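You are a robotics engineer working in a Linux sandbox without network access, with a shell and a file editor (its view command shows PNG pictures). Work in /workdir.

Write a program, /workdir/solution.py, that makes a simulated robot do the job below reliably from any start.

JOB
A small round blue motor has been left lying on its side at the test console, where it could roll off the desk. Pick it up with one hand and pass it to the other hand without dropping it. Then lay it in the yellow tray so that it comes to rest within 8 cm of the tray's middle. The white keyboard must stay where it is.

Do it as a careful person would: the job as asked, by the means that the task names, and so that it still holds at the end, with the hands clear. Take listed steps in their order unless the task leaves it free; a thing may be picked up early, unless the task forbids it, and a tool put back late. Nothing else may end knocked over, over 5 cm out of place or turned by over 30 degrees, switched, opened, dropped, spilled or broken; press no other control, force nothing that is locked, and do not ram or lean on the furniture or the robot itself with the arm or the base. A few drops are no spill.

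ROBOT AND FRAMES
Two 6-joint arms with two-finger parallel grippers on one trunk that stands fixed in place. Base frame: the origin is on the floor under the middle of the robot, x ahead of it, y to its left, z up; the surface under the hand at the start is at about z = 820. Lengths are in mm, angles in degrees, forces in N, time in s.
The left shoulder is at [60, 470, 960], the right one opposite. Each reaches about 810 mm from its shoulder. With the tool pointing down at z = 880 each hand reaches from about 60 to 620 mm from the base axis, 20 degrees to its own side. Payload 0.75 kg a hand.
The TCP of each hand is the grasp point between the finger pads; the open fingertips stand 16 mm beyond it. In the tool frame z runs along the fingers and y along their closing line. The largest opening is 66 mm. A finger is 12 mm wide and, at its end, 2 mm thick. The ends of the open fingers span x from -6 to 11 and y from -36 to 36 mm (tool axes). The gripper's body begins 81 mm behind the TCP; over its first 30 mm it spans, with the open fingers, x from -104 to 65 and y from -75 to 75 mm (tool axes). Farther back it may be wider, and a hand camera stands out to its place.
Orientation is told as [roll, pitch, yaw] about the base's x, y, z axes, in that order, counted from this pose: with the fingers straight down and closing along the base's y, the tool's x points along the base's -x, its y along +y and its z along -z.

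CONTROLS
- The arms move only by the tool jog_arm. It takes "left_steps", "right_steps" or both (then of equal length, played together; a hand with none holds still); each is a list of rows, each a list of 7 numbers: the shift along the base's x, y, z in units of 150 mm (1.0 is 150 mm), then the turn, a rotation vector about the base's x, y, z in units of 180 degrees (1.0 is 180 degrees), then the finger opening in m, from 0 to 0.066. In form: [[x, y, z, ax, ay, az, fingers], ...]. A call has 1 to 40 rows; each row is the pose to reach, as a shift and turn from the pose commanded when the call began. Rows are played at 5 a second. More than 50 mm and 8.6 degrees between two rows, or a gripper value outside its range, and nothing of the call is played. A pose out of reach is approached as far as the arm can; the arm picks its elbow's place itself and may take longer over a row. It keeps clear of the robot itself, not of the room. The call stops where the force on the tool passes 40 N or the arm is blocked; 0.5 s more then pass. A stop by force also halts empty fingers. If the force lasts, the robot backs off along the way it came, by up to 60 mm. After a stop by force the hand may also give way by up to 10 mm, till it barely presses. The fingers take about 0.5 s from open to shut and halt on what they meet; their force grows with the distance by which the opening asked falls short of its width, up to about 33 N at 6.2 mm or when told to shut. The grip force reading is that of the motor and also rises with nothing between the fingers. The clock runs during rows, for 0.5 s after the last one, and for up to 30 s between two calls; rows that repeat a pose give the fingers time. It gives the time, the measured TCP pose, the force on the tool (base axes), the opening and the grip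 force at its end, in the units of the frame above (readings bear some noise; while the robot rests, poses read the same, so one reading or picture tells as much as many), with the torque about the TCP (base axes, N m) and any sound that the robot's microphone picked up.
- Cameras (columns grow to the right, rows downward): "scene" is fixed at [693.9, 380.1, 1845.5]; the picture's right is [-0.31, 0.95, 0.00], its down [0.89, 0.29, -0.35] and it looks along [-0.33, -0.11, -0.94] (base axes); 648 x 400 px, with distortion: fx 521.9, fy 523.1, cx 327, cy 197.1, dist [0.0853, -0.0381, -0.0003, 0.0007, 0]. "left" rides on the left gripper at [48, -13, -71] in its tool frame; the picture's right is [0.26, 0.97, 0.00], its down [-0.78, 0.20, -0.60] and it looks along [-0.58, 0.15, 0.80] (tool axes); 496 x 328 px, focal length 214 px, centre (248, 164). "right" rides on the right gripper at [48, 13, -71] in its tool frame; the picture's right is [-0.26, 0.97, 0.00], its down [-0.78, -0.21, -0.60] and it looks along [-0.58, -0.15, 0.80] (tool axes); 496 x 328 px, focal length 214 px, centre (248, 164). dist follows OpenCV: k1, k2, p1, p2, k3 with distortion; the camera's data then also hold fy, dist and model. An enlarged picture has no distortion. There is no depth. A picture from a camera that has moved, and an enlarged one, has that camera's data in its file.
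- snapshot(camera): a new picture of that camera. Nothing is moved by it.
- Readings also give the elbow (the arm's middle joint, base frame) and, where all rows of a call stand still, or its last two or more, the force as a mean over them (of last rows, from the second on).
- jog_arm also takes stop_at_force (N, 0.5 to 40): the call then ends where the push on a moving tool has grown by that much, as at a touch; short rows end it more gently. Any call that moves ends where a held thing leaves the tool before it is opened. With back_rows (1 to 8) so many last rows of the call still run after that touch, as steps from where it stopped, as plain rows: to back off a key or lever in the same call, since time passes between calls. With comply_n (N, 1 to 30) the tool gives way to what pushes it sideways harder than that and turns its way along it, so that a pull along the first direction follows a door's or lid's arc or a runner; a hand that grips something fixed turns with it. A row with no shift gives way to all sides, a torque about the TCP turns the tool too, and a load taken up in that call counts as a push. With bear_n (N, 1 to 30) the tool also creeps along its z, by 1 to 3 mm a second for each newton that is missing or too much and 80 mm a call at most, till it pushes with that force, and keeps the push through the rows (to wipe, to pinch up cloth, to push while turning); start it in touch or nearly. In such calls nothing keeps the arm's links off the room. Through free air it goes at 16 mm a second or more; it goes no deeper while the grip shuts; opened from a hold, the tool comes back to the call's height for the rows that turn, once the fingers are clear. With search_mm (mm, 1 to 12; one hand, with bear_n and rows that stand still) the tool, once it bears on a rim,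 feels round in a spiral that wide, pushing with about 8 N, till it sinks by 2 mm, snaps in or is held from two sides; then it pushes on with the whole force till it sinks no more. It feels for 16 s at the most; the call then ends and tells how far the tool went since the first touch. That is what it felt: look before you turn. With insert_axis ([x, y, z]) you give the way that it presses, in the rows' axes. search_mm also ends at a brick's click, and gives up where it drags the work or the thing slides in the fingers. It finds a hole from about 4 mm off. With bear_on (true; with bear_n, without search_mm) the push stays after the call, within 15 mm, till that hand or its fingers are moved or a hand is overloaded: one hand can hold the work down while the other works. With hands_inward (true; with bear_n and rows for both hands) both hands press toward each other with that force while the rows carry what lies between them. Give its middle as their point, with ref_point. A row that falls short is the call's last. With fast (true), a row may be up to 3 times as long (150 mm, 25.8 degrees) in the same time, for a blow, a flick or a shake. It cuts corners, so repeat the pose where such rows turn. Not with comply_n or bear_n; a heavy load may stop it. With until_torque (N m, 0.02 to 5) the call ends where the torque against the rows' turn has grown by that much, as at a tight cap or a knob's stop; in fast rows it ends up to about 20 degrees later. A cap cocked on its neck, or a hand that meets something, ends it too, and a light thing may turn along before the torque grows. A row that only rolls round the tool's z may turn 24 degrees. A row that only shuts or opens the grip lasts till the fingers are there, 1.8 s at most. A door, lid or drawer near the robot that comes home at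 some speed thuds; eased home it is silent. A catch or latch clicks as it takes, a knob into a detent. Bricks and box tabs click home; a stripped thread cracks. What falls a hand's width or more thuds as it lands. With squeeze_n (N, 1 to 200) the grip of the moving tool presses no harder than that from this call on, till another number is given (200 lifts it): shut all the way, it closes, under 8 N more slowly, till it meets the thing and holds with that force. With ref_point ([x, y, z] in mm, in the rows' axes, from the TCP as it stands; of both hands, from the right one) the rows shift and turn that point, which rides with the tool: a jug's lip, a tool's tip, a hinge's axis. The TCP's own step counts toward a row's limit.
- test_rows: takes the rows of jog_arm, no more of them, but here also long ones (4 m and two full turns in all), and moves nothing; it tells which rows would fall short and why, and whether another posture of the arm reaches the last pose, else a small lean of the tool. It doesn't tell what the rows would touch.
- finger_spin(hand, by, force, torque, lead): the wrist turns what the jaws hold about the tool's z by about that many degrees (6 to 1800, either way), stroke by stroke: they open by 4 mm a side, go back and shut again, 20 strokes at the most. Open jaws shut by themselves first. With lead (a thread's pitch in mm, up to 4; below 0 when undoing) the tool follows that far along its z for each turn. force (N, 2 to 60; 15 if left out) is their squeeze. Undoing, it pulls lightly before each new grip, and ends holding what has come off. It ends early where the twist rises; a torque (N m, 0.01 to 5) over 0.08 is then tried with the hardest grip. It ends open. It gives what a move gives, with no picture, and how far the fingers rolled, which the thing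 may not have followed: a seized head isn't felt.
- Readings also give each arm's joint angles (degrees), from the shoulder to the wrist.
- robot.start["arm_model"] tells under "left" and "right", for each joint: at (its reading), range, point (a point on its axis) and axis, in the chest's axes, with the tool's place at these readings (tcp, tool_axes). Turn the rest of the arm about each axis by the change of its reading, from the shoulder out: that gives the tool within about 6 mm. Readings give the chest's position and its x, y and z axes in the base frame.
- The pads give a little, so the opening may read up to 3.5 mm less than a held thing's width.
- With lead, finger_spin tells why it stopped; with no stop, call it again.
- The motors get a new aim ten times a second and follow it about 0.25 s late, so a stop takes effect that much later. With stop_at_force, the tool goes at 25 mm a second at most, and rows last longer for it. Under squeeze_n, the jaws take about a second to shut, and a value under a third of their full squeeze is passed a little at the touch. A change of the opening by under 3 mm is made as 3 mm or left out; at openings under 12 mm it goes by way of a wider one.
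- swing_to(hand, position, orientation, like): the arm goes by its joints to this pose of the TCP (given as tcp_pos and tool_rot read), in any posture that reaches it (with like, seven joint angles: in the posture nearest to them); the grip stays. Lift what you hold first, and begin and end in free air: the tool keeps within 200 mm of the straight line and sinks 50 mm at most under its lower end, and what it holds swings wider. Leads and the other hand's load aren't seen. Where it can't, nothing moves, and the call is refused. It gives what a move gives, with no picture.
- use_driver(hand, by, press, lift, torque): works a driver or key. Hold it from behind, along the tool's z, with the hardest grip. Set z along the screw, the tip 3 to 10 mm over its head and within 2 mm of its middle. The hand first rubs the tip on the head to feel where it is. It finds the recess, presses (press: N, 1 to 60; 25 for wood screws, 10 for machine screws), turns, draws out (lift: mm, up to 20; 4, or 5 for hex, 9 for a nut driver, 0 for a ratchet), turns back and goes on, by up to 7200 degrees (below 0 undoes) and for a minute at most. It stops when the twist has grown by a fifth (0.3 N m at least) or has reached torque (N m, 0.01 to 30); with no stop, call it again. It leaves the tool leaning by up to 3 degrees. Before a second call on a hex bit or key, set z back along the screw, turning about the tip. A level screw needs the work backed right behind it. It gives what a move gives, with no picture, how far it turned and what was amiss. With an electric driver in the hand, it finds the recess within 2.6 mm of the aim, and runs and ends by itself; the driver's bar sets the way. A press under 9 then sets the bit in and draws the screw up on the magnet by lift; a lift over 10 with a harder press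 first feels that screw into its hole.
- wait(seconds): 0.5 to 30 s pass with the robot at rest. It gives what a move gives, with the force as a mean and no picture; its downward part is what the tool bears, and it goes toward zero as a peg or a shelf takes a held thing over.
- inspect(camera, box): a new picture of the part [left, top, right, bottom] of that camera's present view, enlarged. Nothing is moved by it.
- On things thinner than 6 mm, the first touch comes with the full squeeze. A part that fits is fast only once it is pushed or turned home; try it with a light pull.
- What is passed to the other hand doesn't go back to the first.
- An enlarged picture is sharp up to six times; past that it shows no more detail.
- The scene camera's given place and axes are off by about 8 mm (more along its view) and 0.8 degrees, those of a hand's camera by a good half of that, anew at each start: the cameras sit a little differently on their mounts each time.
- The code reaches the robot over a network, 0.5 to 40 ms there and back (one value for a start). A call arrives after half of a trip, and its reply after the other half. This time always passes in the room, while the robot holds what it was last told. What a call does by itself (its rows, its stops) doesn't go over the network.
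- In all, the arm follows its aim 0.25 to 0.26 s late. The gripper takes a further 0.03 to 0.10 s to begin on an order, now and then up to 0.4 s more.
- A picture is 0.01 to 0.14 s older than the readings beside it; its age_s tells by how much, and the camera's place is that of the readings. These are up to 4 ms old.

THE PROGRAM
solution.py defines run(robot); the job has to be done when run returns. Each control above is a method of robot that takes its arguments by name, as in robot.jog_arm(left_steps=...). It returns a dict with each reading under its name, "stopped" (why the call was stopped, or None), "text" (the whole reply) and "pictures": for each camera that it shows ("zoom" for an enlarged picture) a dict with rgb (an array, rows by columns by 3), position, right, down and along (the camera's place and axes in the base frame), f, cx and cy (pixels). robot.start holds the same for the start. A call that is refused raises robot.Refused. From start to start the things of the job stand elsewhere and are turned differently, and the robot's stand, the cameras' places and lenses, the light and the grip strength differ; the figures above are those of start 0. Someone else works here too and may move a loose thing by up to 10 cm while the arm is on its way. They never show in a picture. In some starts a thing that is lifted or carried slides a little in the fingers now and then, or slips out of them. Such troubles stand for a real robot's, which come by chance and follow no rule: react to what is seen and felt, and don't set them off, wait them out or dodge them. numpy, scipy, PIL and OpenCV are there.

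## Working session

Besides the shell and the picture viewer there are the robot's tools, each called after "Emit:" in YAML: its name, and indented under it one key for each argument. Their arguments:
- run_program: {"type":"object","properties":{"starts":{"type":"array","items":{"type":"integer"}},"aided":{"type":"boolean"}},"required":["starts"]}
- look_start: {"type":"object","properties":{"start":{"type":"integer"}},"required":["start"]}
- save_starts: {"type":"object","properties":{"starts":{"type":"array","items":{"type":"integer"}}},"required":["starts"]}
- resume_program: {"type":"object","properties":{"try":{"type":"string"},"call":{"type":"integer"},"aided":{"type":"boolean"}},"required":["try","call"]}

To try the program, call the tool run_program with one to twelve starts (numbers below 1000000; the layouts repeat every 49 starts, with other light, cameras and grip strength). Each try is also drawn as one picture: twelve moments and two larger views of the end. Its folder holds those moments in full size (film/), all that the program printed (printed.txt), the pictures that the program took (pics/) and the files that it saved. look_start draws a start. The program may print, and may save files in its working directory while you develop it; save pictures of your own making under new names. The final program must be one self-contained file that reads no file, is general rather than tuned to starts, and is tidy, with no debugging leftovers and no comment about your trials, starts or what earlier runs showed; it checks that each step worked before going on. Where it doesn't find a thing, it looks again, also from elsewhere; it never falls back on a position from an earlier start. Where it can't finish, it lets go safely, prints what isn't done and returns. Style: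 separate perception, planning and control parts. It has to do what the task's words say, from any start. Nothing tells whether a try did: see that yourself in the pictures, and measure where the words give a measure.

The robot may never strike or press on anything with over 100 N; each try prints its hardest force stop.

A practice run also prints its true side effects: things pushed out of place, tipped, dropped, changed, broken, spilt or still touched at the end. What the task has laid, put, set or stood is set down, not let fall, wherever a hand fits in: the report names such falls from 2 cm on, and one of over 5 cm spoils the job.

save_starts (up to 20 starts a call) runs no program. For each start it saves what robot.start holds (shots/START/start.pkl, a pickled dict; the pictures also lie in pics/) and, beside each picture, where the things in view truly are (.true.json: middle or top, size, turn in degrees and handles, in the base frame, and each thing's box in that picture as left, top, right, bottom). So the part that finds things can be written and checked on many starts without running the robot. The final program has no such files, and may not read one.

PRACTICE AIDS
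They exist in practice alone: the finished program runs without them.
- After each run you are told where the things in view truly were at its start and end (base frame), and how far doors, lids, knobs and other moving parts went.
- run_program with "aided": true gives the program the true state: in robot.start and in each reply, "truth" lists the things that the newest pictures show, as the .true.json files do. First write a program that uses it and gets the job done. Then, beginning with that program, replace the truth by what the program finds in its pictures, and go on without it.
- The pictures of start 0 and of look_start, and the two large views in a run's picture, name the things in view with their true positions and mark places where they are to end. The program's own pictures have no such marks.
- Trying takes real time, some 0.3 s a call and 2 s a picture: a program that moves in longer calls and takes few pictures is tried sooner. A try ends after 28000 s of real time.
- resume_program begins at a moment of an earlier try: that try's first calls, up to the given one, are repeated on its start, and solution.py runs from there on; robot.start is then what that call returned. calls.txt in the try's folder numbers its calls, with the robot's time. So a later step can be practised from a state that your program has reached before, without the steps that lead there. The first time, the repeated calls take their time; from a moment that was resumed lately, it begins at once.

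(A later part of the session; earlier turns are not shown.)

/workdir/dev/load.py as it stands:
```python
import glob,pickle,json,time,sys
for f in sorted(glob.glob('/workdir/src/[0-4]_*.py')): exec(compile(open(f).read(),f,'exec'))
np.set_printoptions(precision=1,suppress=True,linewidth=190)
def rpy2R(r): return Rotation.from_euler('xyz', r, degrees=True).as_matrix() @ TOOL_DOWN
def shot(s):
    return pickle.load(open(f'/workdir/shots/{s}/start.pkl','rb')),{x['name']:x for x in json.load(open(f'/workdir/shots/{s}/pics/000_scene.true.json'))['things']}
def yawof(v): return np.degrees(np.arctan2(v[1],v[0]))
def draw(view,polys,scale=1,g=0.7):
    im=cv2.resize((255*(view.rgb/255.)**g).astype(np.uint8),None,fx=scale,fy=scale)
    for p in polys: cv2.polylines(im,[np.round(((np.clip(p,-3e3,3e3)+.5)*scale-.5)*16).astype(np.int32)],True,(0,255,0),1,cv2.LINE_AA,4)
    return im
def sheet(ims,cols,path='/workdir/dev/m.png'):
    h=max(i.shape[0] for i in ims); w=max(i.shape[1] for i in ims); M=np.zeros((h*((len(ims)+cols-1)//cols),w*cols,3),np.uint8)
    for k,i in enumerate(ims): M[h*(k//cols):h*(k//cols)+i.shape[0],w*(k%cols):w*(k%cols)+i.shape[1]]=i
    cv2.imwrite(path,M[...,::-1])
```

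```bash
cd /workdir && cat src/4_job.py; cat dev/tail.py dev/build.sh dev/show.sh dev/sub.py
```

```text
# ======================================================================================
# The job
# ======================================================================================

GOAL_RADIUS = 80.0                         # how near to the tray's middle the motor has to rest
CLEAR_HEIGHT = 1040.0                      # of a hand that is clear of everything on the desk
MOST_TROUBLES = 6


class Job:
    """Takes the next step that the state of things calls for, until the motor lies in the tray."""

    def __init__(self, robot):
        self.rig = Rig(robot)
        self.arms = [Arm(self.rig, name) for name in ("left", "right")]
        self.desk = None                   # as the fixed camera has it
        self.taker = None                  # the arm that the motor has been passed to
        self.laid = False

    def other(self, arm):
        return self.arms[arm is self.arms[0]]

    def holder(self):
        return next((arm for arm in self.arms if arm.held), None)

    def perform(self):
        troubles = 0
        while troubles < MOST_TROUBLES:
            try:
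                if self.advance():
                    return True
            except Trouble as trouble:
                troubles += 1
                print(f"Trouble: {trouble}.")
        return False

    def advance(self):
        """Take one step; True when the job is seen to be done."""
        holder = self.holder()
        if holder is None:
            self.clear_hands()
            motor = self.survey()
            if self.laid:
                self.laid = False
                if self.rests_in_tray(motor):
                    return True
                raise Trouble("the motor does not rest near the tray's middle")
            self.pick_up(motor)
        elif holder is self.taker:
            self.lay_down(holder)
        else:
            self.pass_over(holder, self.other(holder))
        return False

    # ---- looking ----

    def views(self, first):
        """Pictures of the desk: from the fixed camera, then by the free hands from several places."""
        yield first
        free = [arm for arm in self.arms if not arm.held]
        for arm in free:
            self.park(arm)
        yield self.rig.look()
        for arm in free:
            for x, y in ((600, 250), (520, 0), (720, 120), (620, 480)):
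                arm.travel(plan_look(arm.model, np.array([x, arm.model.side * y, DESK_Z]), 420), self.desk, 20)
                yield arm.look()
            self.park(arm)

    def search(self, find, name, first):
        for view in self.views(first):
            found = find(view)
            if found is not None:
                return view, found
        raise Trouble(f"the {name} is nowhere to be seen")

    def survey(self):
        """Find the tray, the keyboard and the lying motor."""
        scene = self.rig.look()
        self.desk = Desk(self.search(find_tray, "tray", scene)[1], find_keyboard(scene))
        view, motor = self.search(find_lying_motor, "motor", scene)
        return replace(motor, centre=view.slid_to(motor.centre, self.desk.level_at(motor.centre) + MOTOR_RADIUS))

    def rests_in_tray(self, motor):
        """Whether the motor lies in the tray, near enough to its middle, and stays there."""
        self.rig.act("wait", seconds=2)
        later = self.survey()
        offset = np.linalg.norm(self.desk.tray.pose.to_local(later.middle())[:2])
        print(f"The motor lies {offset:.0f} mm from the tray's middle.")
        return offset < GOAL_RADIUS - 5 and np.linalg.norm(later.centre - motor.centre) < 4

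    def line_up_with_tray(self, arm):
        """See tray and carried motor in the same picture, which tells how this arm drifts against it."""
        carried = arm.carried()
        scene, expected = self.rig.look(), carried.shifted(-arm.drift)
        self.desk = replace(self.desk, tray=find_tray(scene) or self.desk.tray)
        view = self.rig.look(scene.window(expected.centre, 110))
        motor = find_motor_near(view, expected, 70, 2)
        if motor is not None:
            arm.drift = carried.centre - view.slid_to(motor.centre, expected.centre[2])

    # ---- moving the hands out of the way ----

    def park(self, arm):
        spot = np.array([330.0, arm.model.side * 400, CLEAR_HEIGHT + 20])
        arm.travel(Pose(spot, TOOL_DOWN), self.desk, 25)

    def clear_hands(self):
        for arm in self.arms:
            if arm.pose.pos[2] < DESK_Z + 130:
                arm.move(arm.model.within_reach(arm.pose.backed(STANDOFF)), tolerance=8)
            if arm.opening != OPEN:
                arm.set_fingers(OPEN)
            if arm.pose.pos[2] < CLEAR_HEIGHT - 25:
                arm.move(arm.model.lifted(arm.pose, CLEAR_HEIGHT - arm.pose.pos[2]), BRISK, 15)
            if self.desk:
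                self.park(arm)

    # ---- the three steps ----

    def close_in(self, arm, grasp, motor, distance):
        """Bring the hand to so far from a grasp, steering by its camera; gives the motor as last seen."""
        def goal():
            return arm.model.within_reach(grasp.pose(motor).backed(distance), arm.model.SPAN)

        for _ in range(4):
            arm.move(goal(), tolerance=2.5 + distance / 15)
            motor = arm.sight(motor, 30, 1)
            if arm.miss(goal()) < 3 + distance / 8:
                break
        if arm.miss(goal()) > 7 + distance / 5:
            raise Trouble(f"the {arm.name} hand cannot line up with the motor")
        return motor

    def pick_up(self, rough):
        """Take the motor with the hand that is to lay it, or else with one that can pass it on."""
        plans = [(arm, plan_pick(arm.model, rough, self.desk, arm is not self.taker, True)) for arm in self.arms]
        plans = [(arm is not self.taker, plan[1], plan[0], arm) for arm, plan in plans if plan]
        if not plans:
            raise Trouble("neither hand can get at the motor")
        to_pass_on, _, grasp, arm = min(plans, key=lambda plan: plan[:2])
        arm.travel(sighting_pose(arm.model, grasp, rough), self.desk, 12)
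        motor = arm.sight(rough, 55, 3)
        arm.drift = motor.centre - rough.centre
        plan = plan_pick(arm.model, motor, self.desk.shifted(arm.drift), to_pass_on, ends=[grasp.end])
        if plan is None:
            raise Trouble("the hand cannot get at the motor")
        grasp = plan[0]
        motor = self.close_in(arm, grasp, motor, STANDOFF)
        arm.set_fingers(grasp.opening)
        motor = self.close_in(arm, grasp, motor, 0)
        arm.drift = motor.centre - rough.centre
        arm.grasp(motor)
        arm.move(arm.model.lifted(arm.pose, CARRY, arm.model.EASY_SPAN), tolerance=12)

    def pass_over(self, giver, taker):
        self.taker = None
        giver.carried()
        grasp = plan_taker_grasp(taker.model, -free_end(giver.held), self.desk)
        plan = grasp and plan_pass(giver.model, taker.model, giver.held, grasp, self.desk.shifted(giver.drift))
        if not plan:
            raise Trouble("there is no place to pass the motor")
        offer, grasp = plan
        giver.travel(offer, self.desk, 10)
        motor = giver.carried()
        taker.travel(grasp.pose(motor).backed(100), self.desk, 12)
        motor = self.close_in(taker, grasp, taker.sight(motor, 50, 3), STANDOFF + 10)
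        offset = motor.centre - giver.carried().centre
        grasp = plan_take(giver.pose.shifted(offset), motor, grasp)
        if grasp is None:
            raise Trouble("there is no room on the motor for the second hand")
        motor = self.close_in(taker, grasp, motor, 0)
        taker.drift = across(giver.drift + motor.centre - giver.held.to_base(giver.pose).centre, UP)
        taker.grasp(motor)
        giver.release()
        self.taker = taker
        giver.move(giver.model.within_reach(giver.pose.backed(90)), 2 * GENTLE, 12)

    def lay_down(self, arm):
        self.park(self.other(arm))
        arm.carried()
        for attempt in range(5):
            plan = plan_lay(arm.model, arm.held, self.desk.shifted(arm.drift))
            if plan is None:
                raise Trouble("the hand cannot reach into the tray")
            hover = arm.model.lifted(plan[0], CARRY, arm.model.EASY_SPAN)
            if attempt and arm.miss(hover) < 10:
                break
            arm.travel(hover, self.desk, 6)
            self.line_up_with_tray(arm)
        arm.set_down(plan[0])
        arm.release()
        self.laid = True


def run(robot):
    Job(robot).perform()


# ---------------- development logging ----------------
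import pickle, time, traceback
LOG = []
def _f(v): return np.array2string(np.asarray(v, float), precision=1, suppress_small=True, separator=',').replace(' ', '')
def note(*a):
    LOG.append(('note', ' '.join(map(str, a)))); _out.write(' '.join(map(str, a)) + '\n'); _out.flush()
class _Spy:
    def __init__(s, r): s.r = r; s.start = r.start; s.Refused = r.Refused; s.n = 0; s.k = 0; s.truth = r.start.get('truth')
    def __getattr__(s, name):
        def call(**kw):
            s.n += 1; rep = getattr(s.r, name)(**kw)
            if rep.get('truth'): s.truth = rep['truth']
            d = {k: v for k, v in rep.items() if k != 'pictures'}
            pics = {k: {**p, 'rgb': cv2.imencode('.png', np.ascontiguousarray(p['rgb']))[1]} for k, p in (rep.get('pictures') or {}).items()}
            LOG.append((name, kw, d, pics))
            if name in ('jog_arm', 'swing_to'):
                h = kw.get('hand') or ('left' if 'left_steps' in kw else 'right')
                note(f"  #{s.n} t{rep['time']} {h[0]} n{len(kw.get(h+'_steps', ''))} {_f(rep[h+'_tcp_pos'])} {_f(rep[h+'_tool_rot'])} F{_f(rep[h+'_ft_force'])} w{rep[h+'_gripper_width']} g{rep[h+'_grasp_force']} sh{rep[h+'_joint angles'][1]} el{rep[h+'_joint angles'][3]}", (rep['stopped'] or '').replace('the force on the tool passed its limit', '')[:60])
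            elif pics:
                tr = {t['name']: t for t in rep.get('truth') or []}
                note(f"  #{s.n} pic {name[0]} {kw['camera']}", *(f"{k[:5]} {_f(tr[k]['centre'])} y{tr[k].get('yaw')} t{tr[k].get('tilt')}" for k in ('small motor', 'hold tray') if k in tr))
            return rep
        return call
def _show(v):
    if isinstance(v, Motor): return f"M({_f(v.centre)} yaw{yaw_of(v.axis):.1f} tilt{np.degrees(np.arcsin(v.axis[2])):.1f})"
    if isinstance(v, Box): return f"B({_f(v.pose.pos)} yaw{yaw_of(v.pose.rot[:,0]):.1f} up{_f(v.pose.rot[:2,2]*57.3)})"
    if isinstance(v, Desk): return 'D' + _show(v.tray)
    if isinstance(v, Pose): return f"P({_f(v.pos)} z{_f(v.rot[:,2]*10)})"
    if isinstance(v, Grasp): return f"G(e{v.end} a{v.lean:.0f} s{v.spin:.0f} d{v.depth:.1f} w{v.opening:.0f} sp{v.spot})"
    if isinstance(v, Arm): return v.name
    if isinstance(v, View): return 'view'
    if isinstance(v, tuple): return '(' + ' '.join(map(_show, v)) + ')'
    if isinstance(v, np.ndarray): return _f(v)
    return f'{v:.2f}' if isinstance(v, float) else str(v)
def _wrap(fn, name, before=False):
    def w(*a, **k):
        if before: note(name, *(_show(x) for x in a if not isinstance(x, Job)))
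        r = fn(*a, **k)
        if not before: note(' ', name, '->', _show(r)); LOG.append(('result', name, _show(r)))
        return r
    return w
for _n in ('find_motor_near', 'find_lying_motor', 'find_tray', 'find_keyboard', 'camera_shift', 'plan_pick', 'plan_taker_grasp', 'plan_pass', 'plan_take', 'plan_lay'):
    globals()[_n] = _wrap(globals()[_n], _n)
for _n in ('pick_up', 'pass_over', 'lay_down', 'survey', 'clear_hands', 'close_in'): setattr(Job, _n, _wrap(getattr(Job, _n), _n.upper(), True))
for _n in ('travel', 'set_down', 'hop', 'grasp', 'release'): setattr(Arm, _n, _wrap(getattr(Arm, _n), ' ' + _n, True))
_near = find_motor_near
def find_motor_near(view, guess, leeway, tilt):
    r = _near(view, guess, leeway, tilt)
    LOG.append(('result', 'near', dict(n=sum(e[0] not in ('note', 'result') for e in LOG), cam=view.pose.pos, guess=(guess.centre, guess.axis), leeway=leeway, tilt=tilt, got=r and (r.centre, r.axis))))
    return r
_carried, _line, _follow = Arm.carried, Job.line_up_with_tray, Arm.follow
def _c(a): r = _carried(a); note('  held', _show(a.held), 'drift', _f(a.drift)); return r
def _l(j, a): _line(j, a); note('  lined', _show(j.desk.shifted(a.drift)), 'drift', _f(a.drift))
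def _fo(a, way, speed, **k):
    r = _follow(a, way, speed, **k); g = a.model.pose(way[-1])
    note('     err', _f(a.pose.pos - g.pos), 'dq', np.round(a.joints - way[-1], 2), 'bias', np.round(a.friction.bias[1:3], 2), 'band', np.round(a.friction.band[1:3], 2), 'v', speed); return r
Arm.carried, Job.line_up_with_tray, Arm.follow = _c, _l, _fo
_run, _print = run, print
def print(*a): note('PRINT', *a); _print(*a)
def run(robot):
    global _out
    _out = open('notes.txt', 'w')
    try: _run(_Spy(robot))
    except Exception: print(traceback.format_exc()[-900:])
    finally: pickle.dump(LOG, open('log.pkl', 'wb'))
#!/bin/bash
cd /workdir
cat src/[0-4]_*.py > solution.py
[ "$1" = dbg ] && cat dev/tail.py >> solution.py
python3 -m py_compile solution.py && rm -rf __pycache__ && wc -l solution.py
#!/bin/bash
# show.sh run from to  (call numbers)
awk -v a=$2 -v b=$3 '/^  #[0-9]+ /{n=substr($1,2)+0} n>=a&&n<=b' /workdir/runs/$1/notes.txt | grep -v "${4:-err \|find_\|camera_shift\| pic \|plan_lay}" | sed 's/\[[^]]*\] F/F/; s/stopped //; s/ (left hand)//; s/ (right hand)//; s/(the read.*//; s/ g[0-9.]* / /' | cut -c1-${W:-120}
def sub(path, old, new, cnt=1):
    s=open(path).read(); assert s.count(old)>=1,(path,old); open(path,'w').write(s.replace(old,new) if cnt==0 else s.replace(old,new,cnt))
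def between(path, start, end, new):
    s=open(path).read(); a=s.index(start); b=s.index(end,a+1) if end else len(s); open(path,'w').write(s[:a]+new+s[b:])
H,PE,PL,CO,JO=['/workdir/src/'+n for n in('0_head.py','1_perception.py','2_planning.py','3_control.py','4_job.py')]
```

```bash
cd /workdir; ls runs | tail -30; cat dev/t_plan.py; cat dev/stops.py dev/orig2.py
```

```text
008_start0
008_start11
008_start21
008_start31
009_start0
010_start0
011_start0
012_start1
012_start10
012_start2
012_start33
012_start4
012_start5
013_start10
013_start37
014_start2
014_start25
014_start3
014_start35
014_start7
015_start7
016_start7
017_start2
017_start25
017_start3
017_start35
017_start7
018_start7
019_start7
020_start7
exec(open('/workdir/dev/load.py').read())
L,R=ArmModel([60,470,960]),ArmModel([60,-470,960])
for s in map(int,sys.argv[1:]) if sys.argv[1:] else range(39):
    d,T=shot(s); t0=time.time()
    bx=lambda n,sz:Box(Pose(np.array([*T[n]['centre'][:2],820.]),turn(UP,T[n]['yaw'])),sz)
    desk=Desk(bx('hold tray',TRAY_SIZE),bx('keyboard',KEYBOARD_SIZE)); m=Motor(np.array(T['small motor']['centre'])+[0,9,0],np.array([0,-1.,0]))
    g=plan_pick(L,m,desk,True); t1=time.time()
    if g is None: print(s,'no pick'); continue
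    g=g[0]; P=g.pose(m); held=m.to_local(P)
    o=f"{s} x{m.centre[0]:.0f} e{g.end} a{g.lean:.0f} t{g.spin:.0f} d{g.depth:.0f} w{g.opening:.0f} q{L.joints(P)[2]:.0f} g{desk.gap(P.to_base(finger_points(g.opening))):.1f}"
    tg=plan_taker_grasp(R,-free_end(held),desk); t2=time.time()
    if tg is None: print(o,'no taker grasp'); continue
    pp=plan_pass(L,R,held,tg,desk)
    if pp is None: print(o,'no pass'); continue
    offer,tk=pp; mm=held.to_base(offer); tk=plan_take(offer,mm,tk)
    if tk is None: print(o,'no take'); continue
    Q=tk.pose(mm); o+=f" | pass {mm.centre.round()} {yawof(mm.axis):.0f} q{L.joints(offer)[2]:.0f}/{R.joints(Q)[2]:.0f} s{tk.spin:.0f} a{tk.lean} sp{tk.spot} g{cKDTree(offer.to_base(hand_points(42))).query(Q.to_base(hand_points(42)))[0].min():.0f} {desk.gap(offer.to_base(hand_points(66))):.0f} {desk.gap(Q.to_base(hand_points(66))):.0f}"
    h2=mm.to_local(Q); t3=time.time(); lay=plan_lay(R,h2,desk)
    if lay is None: print(o,'no lay'); continue
    lay,c=lay; ml=h2.to_base(lay).to_local(desk.tray.pose)
    pass
    print(o,f"| lay {ml.middle()[:2].round()} y{yawof(ml.axis):.0f} p{np.degrees(np.arcsin(ml.axis[2])):.0f} q{R.joints(lay)[2]:.0f} w{desk.wall_gap(lay.to_base(motor_points(h2))*[1,1,0]+828*UP):.0f} wf{desk.wall_gap(lay.to_base(finger_points(LET_GO))):.0f} r{desk.wall_gap(lay.to_base(BODY_POINTS)):.0f} f{lay.to_base(finger_points(LET_GO))[:,2].min()-828:.1f} c{c:.0f}",'| %.1f %.1f %.1f'%(t1-t0,t2-t1,time.time()-t3))
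import sys,pickle,glob,re
import numpy as np
np.set_printoptions(precision=1,suppress=True,linewidth=190)
for d in sorted(glob.glob('runs/01[1-5]_*')):
    try: L=pickle.load(open(d+'/log.pkl','rb'))
    except Exception as e: print(d,'nolog'); continue
    n=0
    for e in L:
        if e[0] in('note','result'): continue
        n+=1
        if e[0]=='jog_arm' and e[2].get('stopped'):
            print(d[5:],n,len(list(e[1].values())[0]),e[2]['stopped'][:420])
import sys; A=sys.argv[1:]
exec(open('/workdir/dev/orig.py').read().split("if __name__")[0])
run,h=A[:2]; lo,hi=map(int,A[2:4])
C=calls(run); m=ArmModel([60,470 if h=='left' else -470,960]); cmd=None
P=lambda r: Pose(np.array(r[h+'_tcp_pos']),rpy2R(r[h+'_tool_rot']))
for n,e in enumerate(C):
    if not e: continue
    if e[0]=='swing_to' and e[1]['hand']==h: cmd=Pose(np.array(e[1]['position']),rpy2R(e[1]['orientation']))
    elif e[0]=='jog_arm' and h+'_steps' in e[1]:
        r=np.array(e[1][h+'_steps'][-1]); cmd=Pose(cmd.pos+150*r[:3],turn(r[3:6],180)@cmd.rot)
    else: continue
    rep=e[2]; q=np.array(rep[h+'_joint angles'])[[0,1,3,4,5,6]]
    t=tau(m,q,np.array(rep[h+'_ft_force'])); c=m.joints(cmd)
    if lo<=n<=hi and (len(A)<5 or not rep['stopped']): print(n,e[0][:3],'STOP' if rep['stopped'] else '    ','L' if rep[h+'_gripper_width']<47 else ' ','q',q[1:3],'cmd',c[1:3],'q-cmd',(q-c)[1:3],'tau',t)
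```

```bash
cd /workdir && W=170 dev/show.sh 017_start2 0 200 "camera_shift\|err " | head -150
```

```text
CLEAR_HANDS
  #1 t1.0 l n0 [329.6,711.4,976.1] F[2.7,2.7,0.4] w65.9 sh3.9 el101.4 
  #2 t3.1 l n8 [329.3,711.1,1040.6] F[4.6,5.1,3.7] w65.9 sh1.9 el91.4 
SURVEY
  #3 pic s scene small [549.,234.,863.] y-90.0 t3 hold  [571.,-11.,840.] y-16.0 t0
  find_tray -> B([573.8,13.5,820.] yaw-16.3 up[0.,0.])
  find_keyboard -> B([573.2,402.2,820.] yaw86.1 up[0.,0.])
  find_lying_motor -> M([550.1,265.6,856.] yaw-91.7 tilt-0.0)
PICK_UP M([551.,265.5,863.] yaw-91.7 tilt-0.0)
  plan_pick -> (G(e1 a20 s-0 d0.5 w65 sp18.0) 0.56)
  plan_pick -> None
 travel left P([551.9,294.3,964.3] z[-0.1,-3.5,-9.4]) DB([573.8,13.5,820.] yaw-16.3 up[0.,0.]) 12
  #4 t10.5 l n30 [552.7,295.,965.6] F[11.9,-2.3,3.8] w65.9 sh31.3 el64.9 
  #5 pic s left small [549.,234.,863.] y-90.0 t3 hold  [571.,-11.,840.] y-16.0 t0
  find_motor_near -> M([547.9,247.7,859.7] yaw-91.7 tilt-1.3)
  plan_pick -> (G(e1 a20 s0 d0.7 w65 sp18.0) 0.37)
CLOSE_IN left G(e1 a20 s0 d0.7 w65 sp18.0) M([547.9,247.7,859.7] yaw-91.7 tilt-1.3) 45.00
  #6 t14.4 l n14 [547.7,285.7,901.5] F[-12.,4.,-2.9] w65.9 sh33.9 el72.6 
  #7 pic s left small [549.,234.,863.] y-90.0 t3 hold  [571.,-11.,840.] y-16.0 t0
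  find_motor_near -> M([545.8,243.,859.6] yaw-92.0 tilt-1.4)
  #8 t15.5 l n1 [548.,285.5,902.] F[-11.,3.8,-2.2] w65.9 sh33.9 el72.5 
CLOSE_IN left G(e1 a20 s0 d0.7 w65 sp18.0) M([545.8,243.,859.6] yaw-92.0 tilt-1.4) 0
  #9 t18.4 l n12 [546.7,264.1,857.6] F[0.1,0.7,-1.5] w65.9 sh38.0 el74.2 
  #10 pic s left small [549.,234.,863.] y-90.0 t3 hold  [571.,-11.,840.] y-16.0 t0
  find_motor_near -> M([545.3,239.9,859.8] yaw-92.1 tilt-1.7)
 grasp left M([545.3,239.9,859.8] yaw-92.1 tilt-1.7)
  #11 t19.4 l n1 [546.7,264.2,857.7] F[-3.4,0.8,-2.8] w48.8 sh38.0 el74.2 
  #12 t20.6 l n1 [546.6,265.1,857.7] F[-12.7,2.9,-0.3] w42.9 sh38.0 el74.2 
  #13 t21.3 l n1 [546.6,265.,857.8] F[-9.4,2.1,0.8] w42.5 sh38.0 el74.2 
  #14 t24.6 l n14 [546.4,265.4,913.9] F[-0.5,-0.5,-7.4] w42.5 sh34.7 el68.7 
PASS_OVER left right
  #15 pic s left small [548.,234.,919.] y-91.0 t3 hold  [571.,-11.,840.] y-16.0 t0
  find_motor_near -> M([546.,240.3,916.7] yaw-92.2 tilt-2.9)
  held M([24.7,-0.2,5.3] yaw0.7 tilt21.4) drift [-5.8,-25.6,-3.2]
  plan_lay -> (P([556.1,10.,849.2] z[3.7,4.,-8.4]) 8.53)
  plan_lay -> (P([557.9,10.8,852.8] z[4.,4.2,-8.1]) 4.94)
  plan_lay -> (P([568.3,14.5,856.7] z[5.9,3.1,-7.5]) 6.30)
  plan_lay -> (P([571.5,15.6,859.] z[6.6,2.6,-7.]) 10.37)
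  plan_taker_grasp -> G(e-1 a38 s0 d0.0 w66 sp15)
  plan_pass -> (P([540.8,22.6,919.6] z[1.9,-7.6,-6.2]) G(e-1 a38 s90 d0.0 w66 sp15))
 travel left P([540.8,22.6,919.6] z[1.9,-7.6,-6.2]) DB([573.8,13.5,820.] yaw-16.3 up[0.,0.]) 10
  #16 t30.2 l n22 [539.6,23.1,915.] F[-5.7,2.4,-6.1] w42.5 sh43.1 el66.0 
  #17 pic s left small [524.,9.,924.] y-136.0 t53 hold  [571.,-11.,840.] y-16.0 t0
  find_motor_near -> M([519.6,9.3,916.9] yaw-138.6 tilt-0.5)
  held M([23.7,0.7,5.6] yaw0.8 tilt21.5) drift [-5.8,-25.6,-3.2]
 travel right P([500.3,-79.3,976.] z[1.2,8.1,-5.8]) DB([573.8,13.5,820.] yaw-16.3 up[0.,0.]) 12
  #18 t31.1 r n0 [274.9,-92.9,1072.5] F[6.1,10.1,7.2] w65.9 sh15.8 el66.6 
  #19 t36.4 r n24 [499.5,-80.,974.3] F[0.2,1.1,-2.7] w65.9 sh28.3 el82.3 
  #20 pic s right small [524.,9.,926.] y-136.0 t53 hold  [571.,-11.,840.] y-16.0 t0
  find_motor_near -> M([530.8,7.6,938.2] yaw-132.6 tilt5.5)
CLOSE_IN right G(e-1 a38 s90 d0.0 w66 sp15) M([530.8,7.6,938.2] yaw-132.6 tilt5.5) 55.00
  #21 t42.4 r n24 [525.1,-44.,977.6] F[-15.2,-9.2,-4.6] w65.9 sh41.6 el55.9 
  #22 pic s right small [525.,8.,927.] y-136.0 t53 hold  [571.,-11.,840.] y-16.0 t0
  find_motor_near -> M([530.,4.,940.6] yaw-135.1 tilt5.9)
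  #23 pic s left small [525.,8.,927.] y-136.0 t54 hold  [571.,-11.,840.] y-16.0 t0
  find_motor_near -> M([520.1,8.7,919.7] yaw-138.7 tilt-0.4)
  held M([23.6,0.4,5.7] yaw0.8 tilt21.5) drift [-5.8,-25.6,-3.2]
  plan_take -> G(e-1 a38 s90 d0.0 w66 sp14)
CLOSE_IN right G(e-1 a38 s90 d0.0 w66 sp14) M([530.,4.,940.6] yaw-135.1 tilt5.9) 0
  #24 t46.0 r n12 [524.7,-3.8,941.1] F[18.5,11.1,1.7] w65.9 sh47.6 el51.7 
  #25 pic s right small [525.,8.,927.] y-136.0 t54 hold  [571.,-11.,840.] y-16.0 t0
  find_motor_near -> M([533.2,5.8,934.8] yaw-134.8 tilt5.7)
  #26 t47.8 r n5 [525.7,-1.7,938.3] F[-16.7,-10.6,-3.3] w65.9 sh48.5 el50.8 
  #27 pic s right small [525.,8.,927.] y-136.0 t54 hold  [571.,-11.,840.] y-16.0 t0
  find_motor_near -> M([534.1,5.9,934.9] yaw-135.3 tilt5.1)
 grasp right M([534.1,5.9,934.9] yaw-135.3 tilt5.1)
  #28 t48.9 r n1 [525.8,-1.6,938.7] F[-14.3,-8.1,-2.5] w48.8 sh48.5 el50.8 
  #29 t50.0 r n1 [526.6,-2.3,938.6] F[-12.4,-6.4,-0.1] w43.7 sh48.5 el50.7 
  #30 t50.7 r n1 [526.7,-2.6,939.1] F[-22.7,-15.6,-0.5] w43.7 sh48.5 el50.6 
 release left
  #31 t51.9 l n1 [540.7,22.9,919.6] F[9.,-4.3,-4.] w42.5 sh43.0 el65.8 
  #32 t53.1 l n1 [540.7,22.4,920.1] F[3.2,-3.1,-3.4] w46.6 sh42.9 el65.8 
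  #33 t54.1 l n1 [540.9,22.8,919.9] F[-2.3,1.9,-4.4] w53.6 sh42.9 el65.7 
  #34 t56.8 l n11 [524.8,92.6,979.9] F[-7.7,5.,-4.3] w53.6 sh28.7 el79.1 
LAY_DOWN right
 travel left P([330.,400.,1060.] z[0.,0.,-10.]) DB([573.8,13.5,820.] yaw-16.3 up[0.,0.]) 25
  #35 t62.0 l n23 [328.8,399.,1063.1] F[1.2,1.,3.] w53.6 sh-15.7 el106.1 
  #36 pic s right small [525.,9.,928.] y-138.0 t54 hold  [571.,-11.,840.] y-16.0 t0
  find_motor_near -> M([533.9,6.5,935.1] yaw-136.7 tilt6.8)
  held M([-8.2,0.,9.] yaw3.0 tilt-37.3) drift [8.1,-28.6,0.]
  plan_lay -> (P([577.,-21.9,853.2] z[3.6,4.5,-8.2]) 2.89)
 travel right P([550.,-43.5,915.2] z[3.6,4.5,-8.2]) DB([573.8,13.5,820.] yaw-16.3 up[0.,0.]) 6
  #37 t66.4 r n17 [549.3,-43.4,906.7] F[9.5,7.7,-0.3] w43.3 sh42.6 el60.6 
  #38 t68.2 r n6 [549.1,-43.6,913.9] F[-0.9,-1.,-0.8] w43.3 sh41.8 el60.9 
  #39 pic s right small [547.,-29.,913.] y-122.0 t100 hold  [571.,-11.,840.] y-16.0 t0
  find_motor_near -> M([555.3,-33.2,910.4] yaw-123.9 tilt3.0)
  held M([-8.,0.5,9.8] yaw2.1 tilt-37.8) drift [8.1,-28.6,0.]
  #40 pic s scene small [547.,-29.,913.] y-122.0 t100 hold  [571.,-11.,840.] y-16.0 t0
  find_tray -> B([574.1,13.9,820.] yaw-16.4 up[0.,0.])
  #41 pic i scene small [547.,-29.,914.] y-122.0 t100 hold  [571.,-11.,840.] y-16.0 t0
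  find_motor_near -> M([553.1,0.7,909.9] yaw-122.9 tilt2.3)
  lined DB([576.3,-20.1,820.] yaw-16.4 up[0.,0.]) drift [2.2,-34.,0.]
  plan_lay -> (P([573.5,-27.3,853.7] z[2.8,5.1,-8.1]) 2.98)
 set_down right P([573.5,-27.3,853.7] z[2.8,5.1,-8.1])
 hop right [36.5,54.4,40.8,18.,55.2,-35.8]
  #42 t70.1 r n0 [595.8,-7.6,1082.9] F[-5.6,-5.,-11.7] w43.3 sh42.5 el37.6 
  #43 t70.9 r n0 [597.6,-6.4,1099.4] F[-5.2,-6.2,-11.2] w43.3 sh42.7 el35.3 
  #44 t71.9 r n0 [574.5,-27.,894.2] F[0.7,2.2,0.2] w43.3 sh54.3 el40.8 
  #45 t75.4 r n15 [573.9,-24.9,849.3] F[14.6,11.7,-1.7] w43.3 sh53.9 el51.8 
  #46 t76.1 r n1 [573.8,-24.9,849.3] F[9.4,7.,-6.3] w43.3 sh53.9 el51.9 
 release right
  #47 t77.3 r n1 [573.7,-24.9,849.4] F[6.8,5.2,-6.5] w43.7 sh53.9 el51.9 
  #48 t78.6 r n1 [573.9,-25.1,849.8] F[9.2,6.,-5.3] w47.7 sh53.8 el51.8 
  #49 t79.5 r n1 [573.9,-24.8,850.3] F[8.9,6.6,-4.1] w53.6 sh53.8 el51.8 
CLEAR_HANDS
  #50 t80.2 l n1 [329.1,398.9,1063.] F[-3.5,2.,-1.7] w65.5 sh-15.6 el106.1 
 travel left P([330.,400.,1060.] z[0.,0.,-10.]) DB([574.1,13.9,820.] yaw-16.4 up[0.,0.]) 25
  #51 t83.1 r n12 [560.5,-47.3,892.6] F[-4.4,-2.9,-1.5] w53.6 sh44.2 el62.1 
  #52 t84.0 r n1 [560.2,-47.8,892.3] F[-11.2,-8.1,-3.4] w65.9 sh44.2 el62.1 
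  #53 t87.0 r n12 [562.2,-48.3,1037.7] F[12.5,8.3,5.6] w65.9 sh42.5 el37.2 
 travel right P([330.,-400.,1060.] z[0.,0.,-10.]) DB([574.1,13.9,820.] yaw-16.4 up[0.,0.]) 25
  #54 t92.8 r n26 [328.9,-400.5,1063.] F[-1.9,-2.5,2.9] w65.9 sh-16.0 el106.4 
SURVEY
  #55 pic s scene small [575.,-12.,847.] y-115.0 t90 hold  [571.,-11.,840.] y-16.0 t0
  find_tray -> B([573.9,13.4,820.] yaw-16.3 up[0.,0.])
  find_keyboard -> B([573.2,402.2,820.] yaw86.1 up[0.,0.])
  find_lying_motor -> M([584.,21.9,854.8] yaw-115.5 tilt0.0)
SURVEY
  #57 pic s scene small [575.,-12.,847.] y-115.0 t90 hold  [571.,-11.,840.] y-16.0 t0
  find_tray -> B([573.8,13.5,820.] yaw-16.3 up[0.,0.])
  find_keyboard -> B([573.2,402.2,820.] yaw86.1 up[0.,0.])
  find_lying_motor -> M([583.9,22.,854.8] yaw-115.5 tilt0.0)
PRINT The motor lies 6 mm from the tray's middle.
```

```bash
cd /workdir && W=150 dev/show.sh 017_start7 0 200 | head -150
```

```text
CLEAR_HANDS
  #1 t0.9 r n0 [329.9,-127.6,988.] F[2.6,3.9,0.3] w65.9 sh16.4 el81.9 
  #2 t2.9 r n7 [330.2,-127.9,1039.6] F[2.,3.6,-0.6] w65.9 sh15.7 el73.0 
SURVEY
PICK_UP M([659.1,280.4,863.] yaw-89.6 tilt0.0)
  plan_pick -> (G(e1 a24 s8 d-2.6 w64 sp18.0) 7.99)
  plan_pick -> None
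 travel left P([644.9,316.1,961.1] z[1.3,-4.1,-9.]) DB([595.7,44.3,820.] yaw13.0 up[0.,0.]) 12
  #4 t6.0 l n0 [311.7,733.4,1051.2] F[-2.7,-1.7,-4.2] w65.9 sh2.4 el88.8 
  #5 t13.3 l n34 [645.2,316.3,964.1] F[6.1,0.1,0.8] w65.9 sh48.2 el36.2 
  plan_pick -> (G(e1 a25 s11 d-4.1 w63 sp18.0) 13.37)
CLOSE_IN left G(e1 a25 s11 d-4.1 w63 sp18.0) M([669.,266.3,871.4] yaw-90.2 tilt2.5) 45.00
  #7 t16.8 l n13 [659.9,309.2,912.3] F[-18.8,1.5,-5.1] w65.9 sh51.4 el41.4 
  #9 t18.4 l n1 [660.5,309.,914.3] F[11.2,-2.,2.4] w62.9 sh51.4 el41.0 
CLOSE_IN left G(e1 a25 s11 d-4.1 w63 sp18.0) M([670.1,269.9,872.4] yaw-89.8 tilt2.9) 0
  #10 t21.4 l n11 [668.8,292.7,869.9] F[11.2,-1.4,-2.] w62.9 sh56.2 el40.3 
  #11 t22.9 l n5 [671.3,291.4,879.2] F[16.5,-2.8,2.3] w62.9 sh56.2 el38.9 
  #12 t24.4 l n5 [668.3,292.7,871.2] F[7.2,-1.2,-1.2] w62.9 sh56.2 el40.2 
  #13 t25.9 l n5 [668.5,293.1,869.6] F[8.9,-2.2,-3.] w62.9 sh56.0 el40.8 
  #14 t27.5 l n5 [671.8,291.9,881.] F[12.3,-1.4,2.8] w62.9 sh56.0 el38.8 
  #15 t29.2 l n6 [669.3,293.7,871.8] F[21.5,-3.3,0.] w62.9 sh56.3 el39.7 
 grasp left M([669.9,271.8,869.] yaw-89.9 tilt3.4)
  #17 t30.2 l n1 [669.3,293.8,870.8] F[-4.1,-0.8,-3.1] w48.9 sh56.3 el39.9 
  #18 t31.4 l n1 [669.3,293.8,871.] F[-2.9,-0.1,-0.8] w43.2 sh56.3 el39.9 
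  #19 t32.1 l n1 [669.3,293.8,871.1] F[-3.1,0.6,-0.7] w43.2 sh56.3 el39.9 
 hop left [8.3,38.8,60.8,27.9,67.7,88.5]
  #20 t33.1 l n0 [671.6,293.6,877.5] F[-15.7,1.6,-7.] w43.2 sh56.2 el39.0:  at 40 N 
 hop left [8.3,38.8,60.8,27.9,67.7,88.5]
  #21 t34.2 l n0 [673.1,293.6,879.5] F[-11.1,1.7,-7.8] w43.2 sh56.1 el38.7:  at 40 N 
 hop left [8.3,38.8,60.8,27.9,67.7,88.5]
  #22 t35.3 l n0 [674.6,294.,880.6] F[-3.4,0.1,-7.1] w43.2 sh56.1 el38.6:  at 40 N 
 hop left [8.3,38.8,60.8,27.9,67.7,88.5]
  #23 t36.4 l n0 [679.5,293.2,895.] F[-25.2,3.7,-5.9] w43.2 sh56.0 el36.4:  at 40 N 
 hop left [8.3,38.8,60.8,27.9,67.7,88.5]
  #24 t37.5 l n0 [681.3,294.1,898.5] F[-19.,3.1,-7.6] w43.2 sh55.9 el35.8:  at 40 N 
 hop left [8.3,38.8,60.8,27.9,67.7,88.5]
  #25 t38.6 l n0 [682.4,294.4,897.6] F[-13.4,1.3,-8.5] w43.2 sh55.9 el36.1:  at 40 N 
 hop left [8.3,38.8,60.8,27.9,67.7,88.5]
  #26 t39.6 l n0 [684.4,294.1,906.2] F[-12.6,1.5,-6.6] w43.2 sh55.8 el34.8:  at 40 N 
 hop left [8.3,38.8,60.8,27.9,67.7,88.5]
  #27 t40.7 l n0 [685.4,294.7,905.3] F[-0.5,-0.7,-9.3] w43.2 sh55.8 el35.0:  at 40 N 
PRINT Trouble: the left hand did not get to its place.
PASS_OVER left right
  held M([19.8,-0.,10.7] yaw-1.5 tilt26.1) drift [10.8,-8.7,6.]
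  plan_taker_grasp -> G(e-1 a46 s0 d-2.0 w66 sp15)
  plan_pass -> (P([551.6,52.1,933.4] z[1.1,-8.3,-5.5]) G(e-1 a46 s90 d-2.0 w66 sp15))
 travel left P([551.6,52.1,933.4] z[1.1,-8.3,-5.5]) DB([595.7,44.3,820.] yaw13.0 up[0.,0.]) 10
  #29 t42.2 l n0 [685.3,294.6,904.9] F[21.,-2.4,-0.5] w43.2 sh55.9 el34.9 
  #30 t43.7 l n20 [674.1,267.2,900.] F[-27.4,5.1,-6.2] w43.2 sh55.3 el37.4 in row 6:  at 40 N 
  #31 t44.5 l n0 [674.4,269.,900.4] F[-14.9,2.4,-5.8] w43.2 sh55.3 el37.2 
  #32 t45.7 l n18 [669.6,259.4,892.5] F[-10.9,2.2,-3.] w43.2 sh55.4 el38.9 in row 4:  at 40 N 
 hop left [16.6,51.2,47.9,40.8,62.9,59.1]
  #33 t46.9 l n0 [679.9,258.1,918.] F[11.2,-1.5,0.] w43.2 sh55.2 el35.0:  at 40 N 
  #34 t47.7 l n0 [679.7,258.4,917.6] F[2.4,-1.6,-2.9] w43.2 sh55.2 el35.1 
  #35 t48.9 l n17 [673.5,248.1,904.6] F[-4.5,0.8,-2.5] w43.2 sh55.2 el37.6 in row 4:  at 40 N 
 hop left [17.1,50.4,45.,40.2,64.3,59.1]
  #36 t50.0 l n0 [683.8,247.2,933.6] F[2.2,-0.5,-0.4] w43.2 sh55.0 el33.3:  at 40 N 
  #37 t50.8 l n0 [683.4,247.6,937.2] F[-26.8,5.5,-7.5] w43.2 sh54.9 el32.7 
  #38 t52.0 l n17 [677.3,240.5,917.2] F[-26.6,5.3,-6.6] w43.2 sh55.1 el36.0 in row 4:  at 40 N 
 hop left [17.4,50.5,43.7,40.5,64.2,57.3]
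  #39 t53.1 l n0 [685.8,239.8,944.4] F[-6.9,1.8,-0.9] w43.2 sh54.8 el32.0:  at 40 N 
  #40 t53.9 l n0 [685.5,240.6,951.8] F[-28.4,6.,-7.] w43.2 sh54.7 el30.9 
  #41 t55.1 l n16 [678.1,227.5,928.3] F[-24.7,5.5,-7.1] w43.2 sh54.9 el35.0 in row 4:  at 40 N 
PRINT Trouble: the left arm is blocked.
PASS_OVER left right
  held M([20.3,-0.,9.9] yaw-1.0 tilt26.1) drift [10.8,-8.7,6.]
  plan_taker_grasp -> G(e-1 a46 s0 d-2.0 w66 sp15)
  plan_pass -> (P([551.1,52.,933.] z[1.1,-8.3,-5.5]) G(e-1 a46 s90 d-2.0 w66 sp15))
 travel left P([551.1,52.,933.] z[1.1,-8.3,-5.5]) DB([595.7,44.3,820.] yaw13.0 up[0.,0.]) 10
  #43 t56.6 l n0 [678.7,229.6,930.4] F[-20.2,4.9,-7.2] w43.2 sh54.9 el34.5 
  #44 t57.9 l n15 [668.3,212.2,909.4] F[-22.,5.8,-7.1] w43.2 sh55.0 el38.4 in row 4:  at 40 N 
  #45 t58.6 l n0 [669.5,213.1,912.9] F[15.6,-2.8,-1.8] w43.2 sh55.0 el37.7 
  #46 t59.8 l n15 [660.8,205.3,897.1] F[-25.4,5.9,-5.] w43.2 sh55.0 el40.7 in row 4:  at 40 N 
 hop left [19.3,51.,49.1,43.6,59.8,48.5]
  #47 t61.0 l n0 [671.7,204.3,925.8] F[-18.4,5.,-3.4] w43.2 sh54.8 el36.3:  at 40 N 
  #48 t61.8 l n0 [670.7,204.2,926.3] F[-19.3,4.5,-7.2] w43.2 sh54.8 el36.2 
  #49 t63.0 l n15 [663.6,194.7,912.9] F[7.4,-2.5,-1.6] w43.2 sh54.8 el38.8 in row 4:  at 40 N 
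 hop left [19.8,50.1,45.9,42.8,61.5,48.6]
  #50 t64.1 l n0 [672.2,193.6,933.6] F[10.7,-2.2,0.] w43.2 sh54.6 el35.9:  at 40 N 
  #51 t64.9 l n0 [671.9,194.1,933.4] F[17.4,-4.1,-0.6] w43.2 sh54.6 el35.8 
  #52 t66.0 l n14 [663.8,184.3,918.7] F[-27.2,7.5,-6.1] w43.2 sh54.6 el38.5 in row 4:  at 40 N 
 hop left [20.4,49.9,45.8,43.2,60.7,46.9]
  #53 t67.2 l n0 [673.,184.9,938.6] F[-7.8,1.8,-2.9] w43.2 sh54.5 el35.6:  at 40 N 
  #54 t67.9 l n0 [672.9,184.9,940.3] F[12.,-4.1,-0.8] w43.2 sh54.5 el35.3 
  #55 t69.1 l n14 [664.8,176.9,918.7] F[-7.,1.3,-4.3] w43.2 sh54.6 el39.0 in row 4:  at 40 N 
PRINT Trouble: the left arm is blocked.
PASS_OVER left right
  held M([19.6,0.,10.1] yaw-0.5 tilt28.4) drift [10.8,-8.7,6.]
  plan_taker_grasp -> G(e-1 a46 s0 d-2.0 w66 sp15)
  plan_pass -> (P([549.1,47.8,933.] z[1.1,-8.4,-5.4]) G(e-1 a46 s90 d-2.0 w66 sp15))
 travel left P([549.1,47.8,933.] z[1.1,-8.4,-5.4]) DB([595.7,44.3,820.] yaw13.0 up[0.,0.]) 10
  #57 t70.5 l n0 [665.2,177.5,922.8] F[-3.5,1.2,-2.4] w43.2 sh54.6 el38.3 
  #58 t71.7 l n14 [654.,164.7,907.4] F[-23.7,8.,-5.6] w43.2 sh54.6 el41.1 in row 4:  at 40 N 
  #59 t72.5 l n0 [654.9,166.5,907.6] F[3.6,-1.6,-4.6] w43.2 sh54.7 el40.9 
  #60 t73.8 l n12 [632.3,138.2,902.2] F[-26.5,9.6,-2.3] w43.2 sh52.7 el46.7 in row 5:  at 40 N 
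 hop left [22.9,48.7,51.5,47.9,57.7,39.]
  #61 t75.1 l n0 [643.4,137.1,924.8] F[11.6,-2.7,0.] w43.2 sh52.8 el43.1:  at 40 N 
  #62 t75.8 l n0 [642.3,137.8,924.] F[-19.5,6.8,-7.1] w43.2 sh52.8 el43.1 
  #63 t77.0 l n11 [629.6,123.,913.6] F[-22.1,8.6,-5.3] w43.2 sh52.7 el45.6 in row 4:  at 40 N 
 hop left [23.6,49.6,52.4,50.3,55.8,34.7]
  #64 t77.9 l n0 [640.3,120.6,940.8] F[26.5,-9.5,-17.1] w43.2 sh52.6 el41.7 
  #65 t78.6 l n0 [643.8,119.,953.] F[15.7,-6.7,-12.8] w43.2 sh52.5 el40.1 
  #66 t79.5 l n0 [641.6,117.5,942.8] F[-21.6,8.,-6.4] w43.2 sh52.5 el41.9:  at 40 N 
  #67 t80.2 l n0 [641.9,118.8,941.7] F[19.3,-6.2,-2.] w43.2 sh52.5 el41.9 
  #68 t81.4 l n10 [628.8,109.,919.4] F[-20.7,7.6,-5.5] w43.2 sh52.5 el46.2 in row 4:  at 40 N 
 hop left [24.3,49.5,52.7,52.,54.3,31.2]
  #69 t82.2 l n0 [638.8,105.7,949.3] F[22.4,-9.,-16.8] w43.2 sh52.4 el42.0 
  #70 t83.0 l n0 [642.2,104.7,958.] F[16.4,-6.4,-13.2] w43.2 sh52.3 el40.9 
  #71 t83.9 l n0 [636.5,103.1,952.2] F[-24.2,9.7,-5.4] w43.2 sh51.4 el43.7:  at 40 N 
  #72 t84.6 l n0 [637.3,104.,954.1] F[13.7,-4.8,0.5] w43.2 sh51.4 el43.1 
  #73 t85.8 l n10 [619.6,92.,924.6] F[-17.5,7.9,-5.2] w43.2 sh51.5 el48.5 in row 4:  at 40 N 
PRINT Trouble: the left arm is blocked.
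PASS_OVER left right
  held M([18.1,0.2,10.6] yaw-0.9 tilt28.3) drift [10.8,-8.7,6.]
  plan_taker_grasp -> G(e-1 a46 s0 d-2.0 w66 sp15)
  plan_pass -> (P([548.6,48.8,933.5] z[1.,-8.4,-5.3]) G(e-1 a46 s90 d-2.0 w66 sp15))
 travel left P([548.6,48.8,933.5] z[1.,-8.4,-5.3]) DB([595.7,44.3,820.] yaw13.0 up[0.,0.]) 10
  #75 t87.2 l n0 [621.,94.3,925.4] F[5.7,-1.6,-4.] w43.2 sh51.5 el48.2 
  #76 t88.4 l n9 [605.4,85.8,904.8] F[-23.1,9.5,-2.7] w43.2 sh51.5 el51.9 in row 4:  at 40 N 
  #77 t89.1 l n0 [605.9,87.2,904.4] F[-10.2,5.,-5.] w43.2 sh51.5 el51.8 
  #78 t90.3 l n8 [588.9,79.5,890.2] F[-24.1,10.5,-1.] w43.2 sh50.6 el56.8 in row 4:  at 40 N 
 hop left [26.2,48.1,59.9,57.4,51.7,23.6]
  #79 t91.1 l n0 [600.2,75.6,914.5] F[17.5,-7.5,-16.3] w43.2 sh50.4 el53.4 
  #80 t91.8 l n0 [605.5,73.2,927.2] F[7.9,-3.3,-13.3] w43.2 sh50.3 el51.7 
  #81 t92.8 l n0 [575.9,70.1,887.7] F[28.,-11.9,-8.2] w43.2 sh49.7 el59.7 
  #82 t94.7 l n7 [546.4,50.9,924.8] F[6.5,-2.8,-5.5] w43.2 sh43.3 el67.0 
  held M([20.2,-0.3,9.7] yaw-2.1 tilt25.0) drift [10.8,-8.7,6.]
 travel right P([500.6,-56.7,977.7] z[2.1,8.4,-4.9]) DB([595.7,44.3,820.] yaw13.0 up[0.,0.]) 12
  #84 t100.2 r n24 [502.6,-58.5,973.2] F[4.4,2.6,-2.3] w65.9 sh28.3 el85.9 
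CLOSE_IN right G(e-1 a46 s90 d-2.0 w66 sp15) M([514.7,32.8,920.8] yaw-134.8 tilt3.2) 55.00
  #86 t103.3 r n11 [500.6,-24.9,952.1] F[-4.5,-2.3,-1.] w65.9 sh35.7 el77.4 
  held M([20.,-0.3,10.4] yaw-2.7 tilt23.1) drift [10.8,-8.7,6.]
  plan_take -> G(e-1 a46 s90 d-2.0 w66 sp14)
CLOSE_IN right G(e-1 a46 s90 d-2.0 w66 sp14) M([516.6,32.,921.] yaw-135.8 tilt3.5) 0
  #89 t107.0 r n13 [512.,23.6,926.2] F[-2.,-2.6,-0.6] w65.9 sh44.7 el65.8 
  #91 t109.8 r n10 [514.1,22.,918.9] F[-7.7,-6.6,-3.3] w65.9 sh42.8 el71.0 
  #92 t111.3 r n5 [513.4,23.8,923.3] F[-1.1,-0.2,-2.4] w65.9 sh42.6 el70.7 
 grasp right M([521.2,32.,921.9] yaw-143.5 tilt1.4)
  #94 t112.5 r n1 [513.4,23.9,923.7] F[-7.1,-5.4,-2.2] w48.9 sh42.6 el70.7 
  #95 t113.6 r n1 [513.7,23.7,923.7] F[-7.4,-6.,0.2] w43.7 sh42.6 el70.6 
  #96 t114.3 r n1 [513.9,23.9,923.9] F[1.1,0.5,-0.5] w43.5 sh42.6 el70.6 
 release left
  #97 t115.5 l n1 [547.9,50.1,932.1] F[10.6,-4.7,-4.] w43.5 sh43.1 el66.1 
  #98 t116.8 l n1 [547.9,50.1,932.5] F[-3.,0.7,-3.1] w47.5 sh43.1 el66.1 
  #99 t117.7 l n1 [548.,50.,933.] F[-3.,0.8,-3.4] w54.5 sh43.1 el66.0 
  #100 t120.5 l n11 [539.3,126.1,978.2] F[-2.,1.8,-3.8] w54.5 sh31.7 el77.4 
LAY_DOWN right
 travel left P([330.,400.,1060.] z[0.,0.,-10.]) DB([595.7,44.3,820.] yaw13.0 up[0.,0.]) 25
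  #101 t125.4 l n22 [330.6,399.5,1063.3] F[7.8,-2.5,5.8] w54.5 sh-15.3 el105.7 
  held M([-6.8,0.1,9.3] yaw0.8 tilt-43.1) drift [1.9,-12.3,0.]
```

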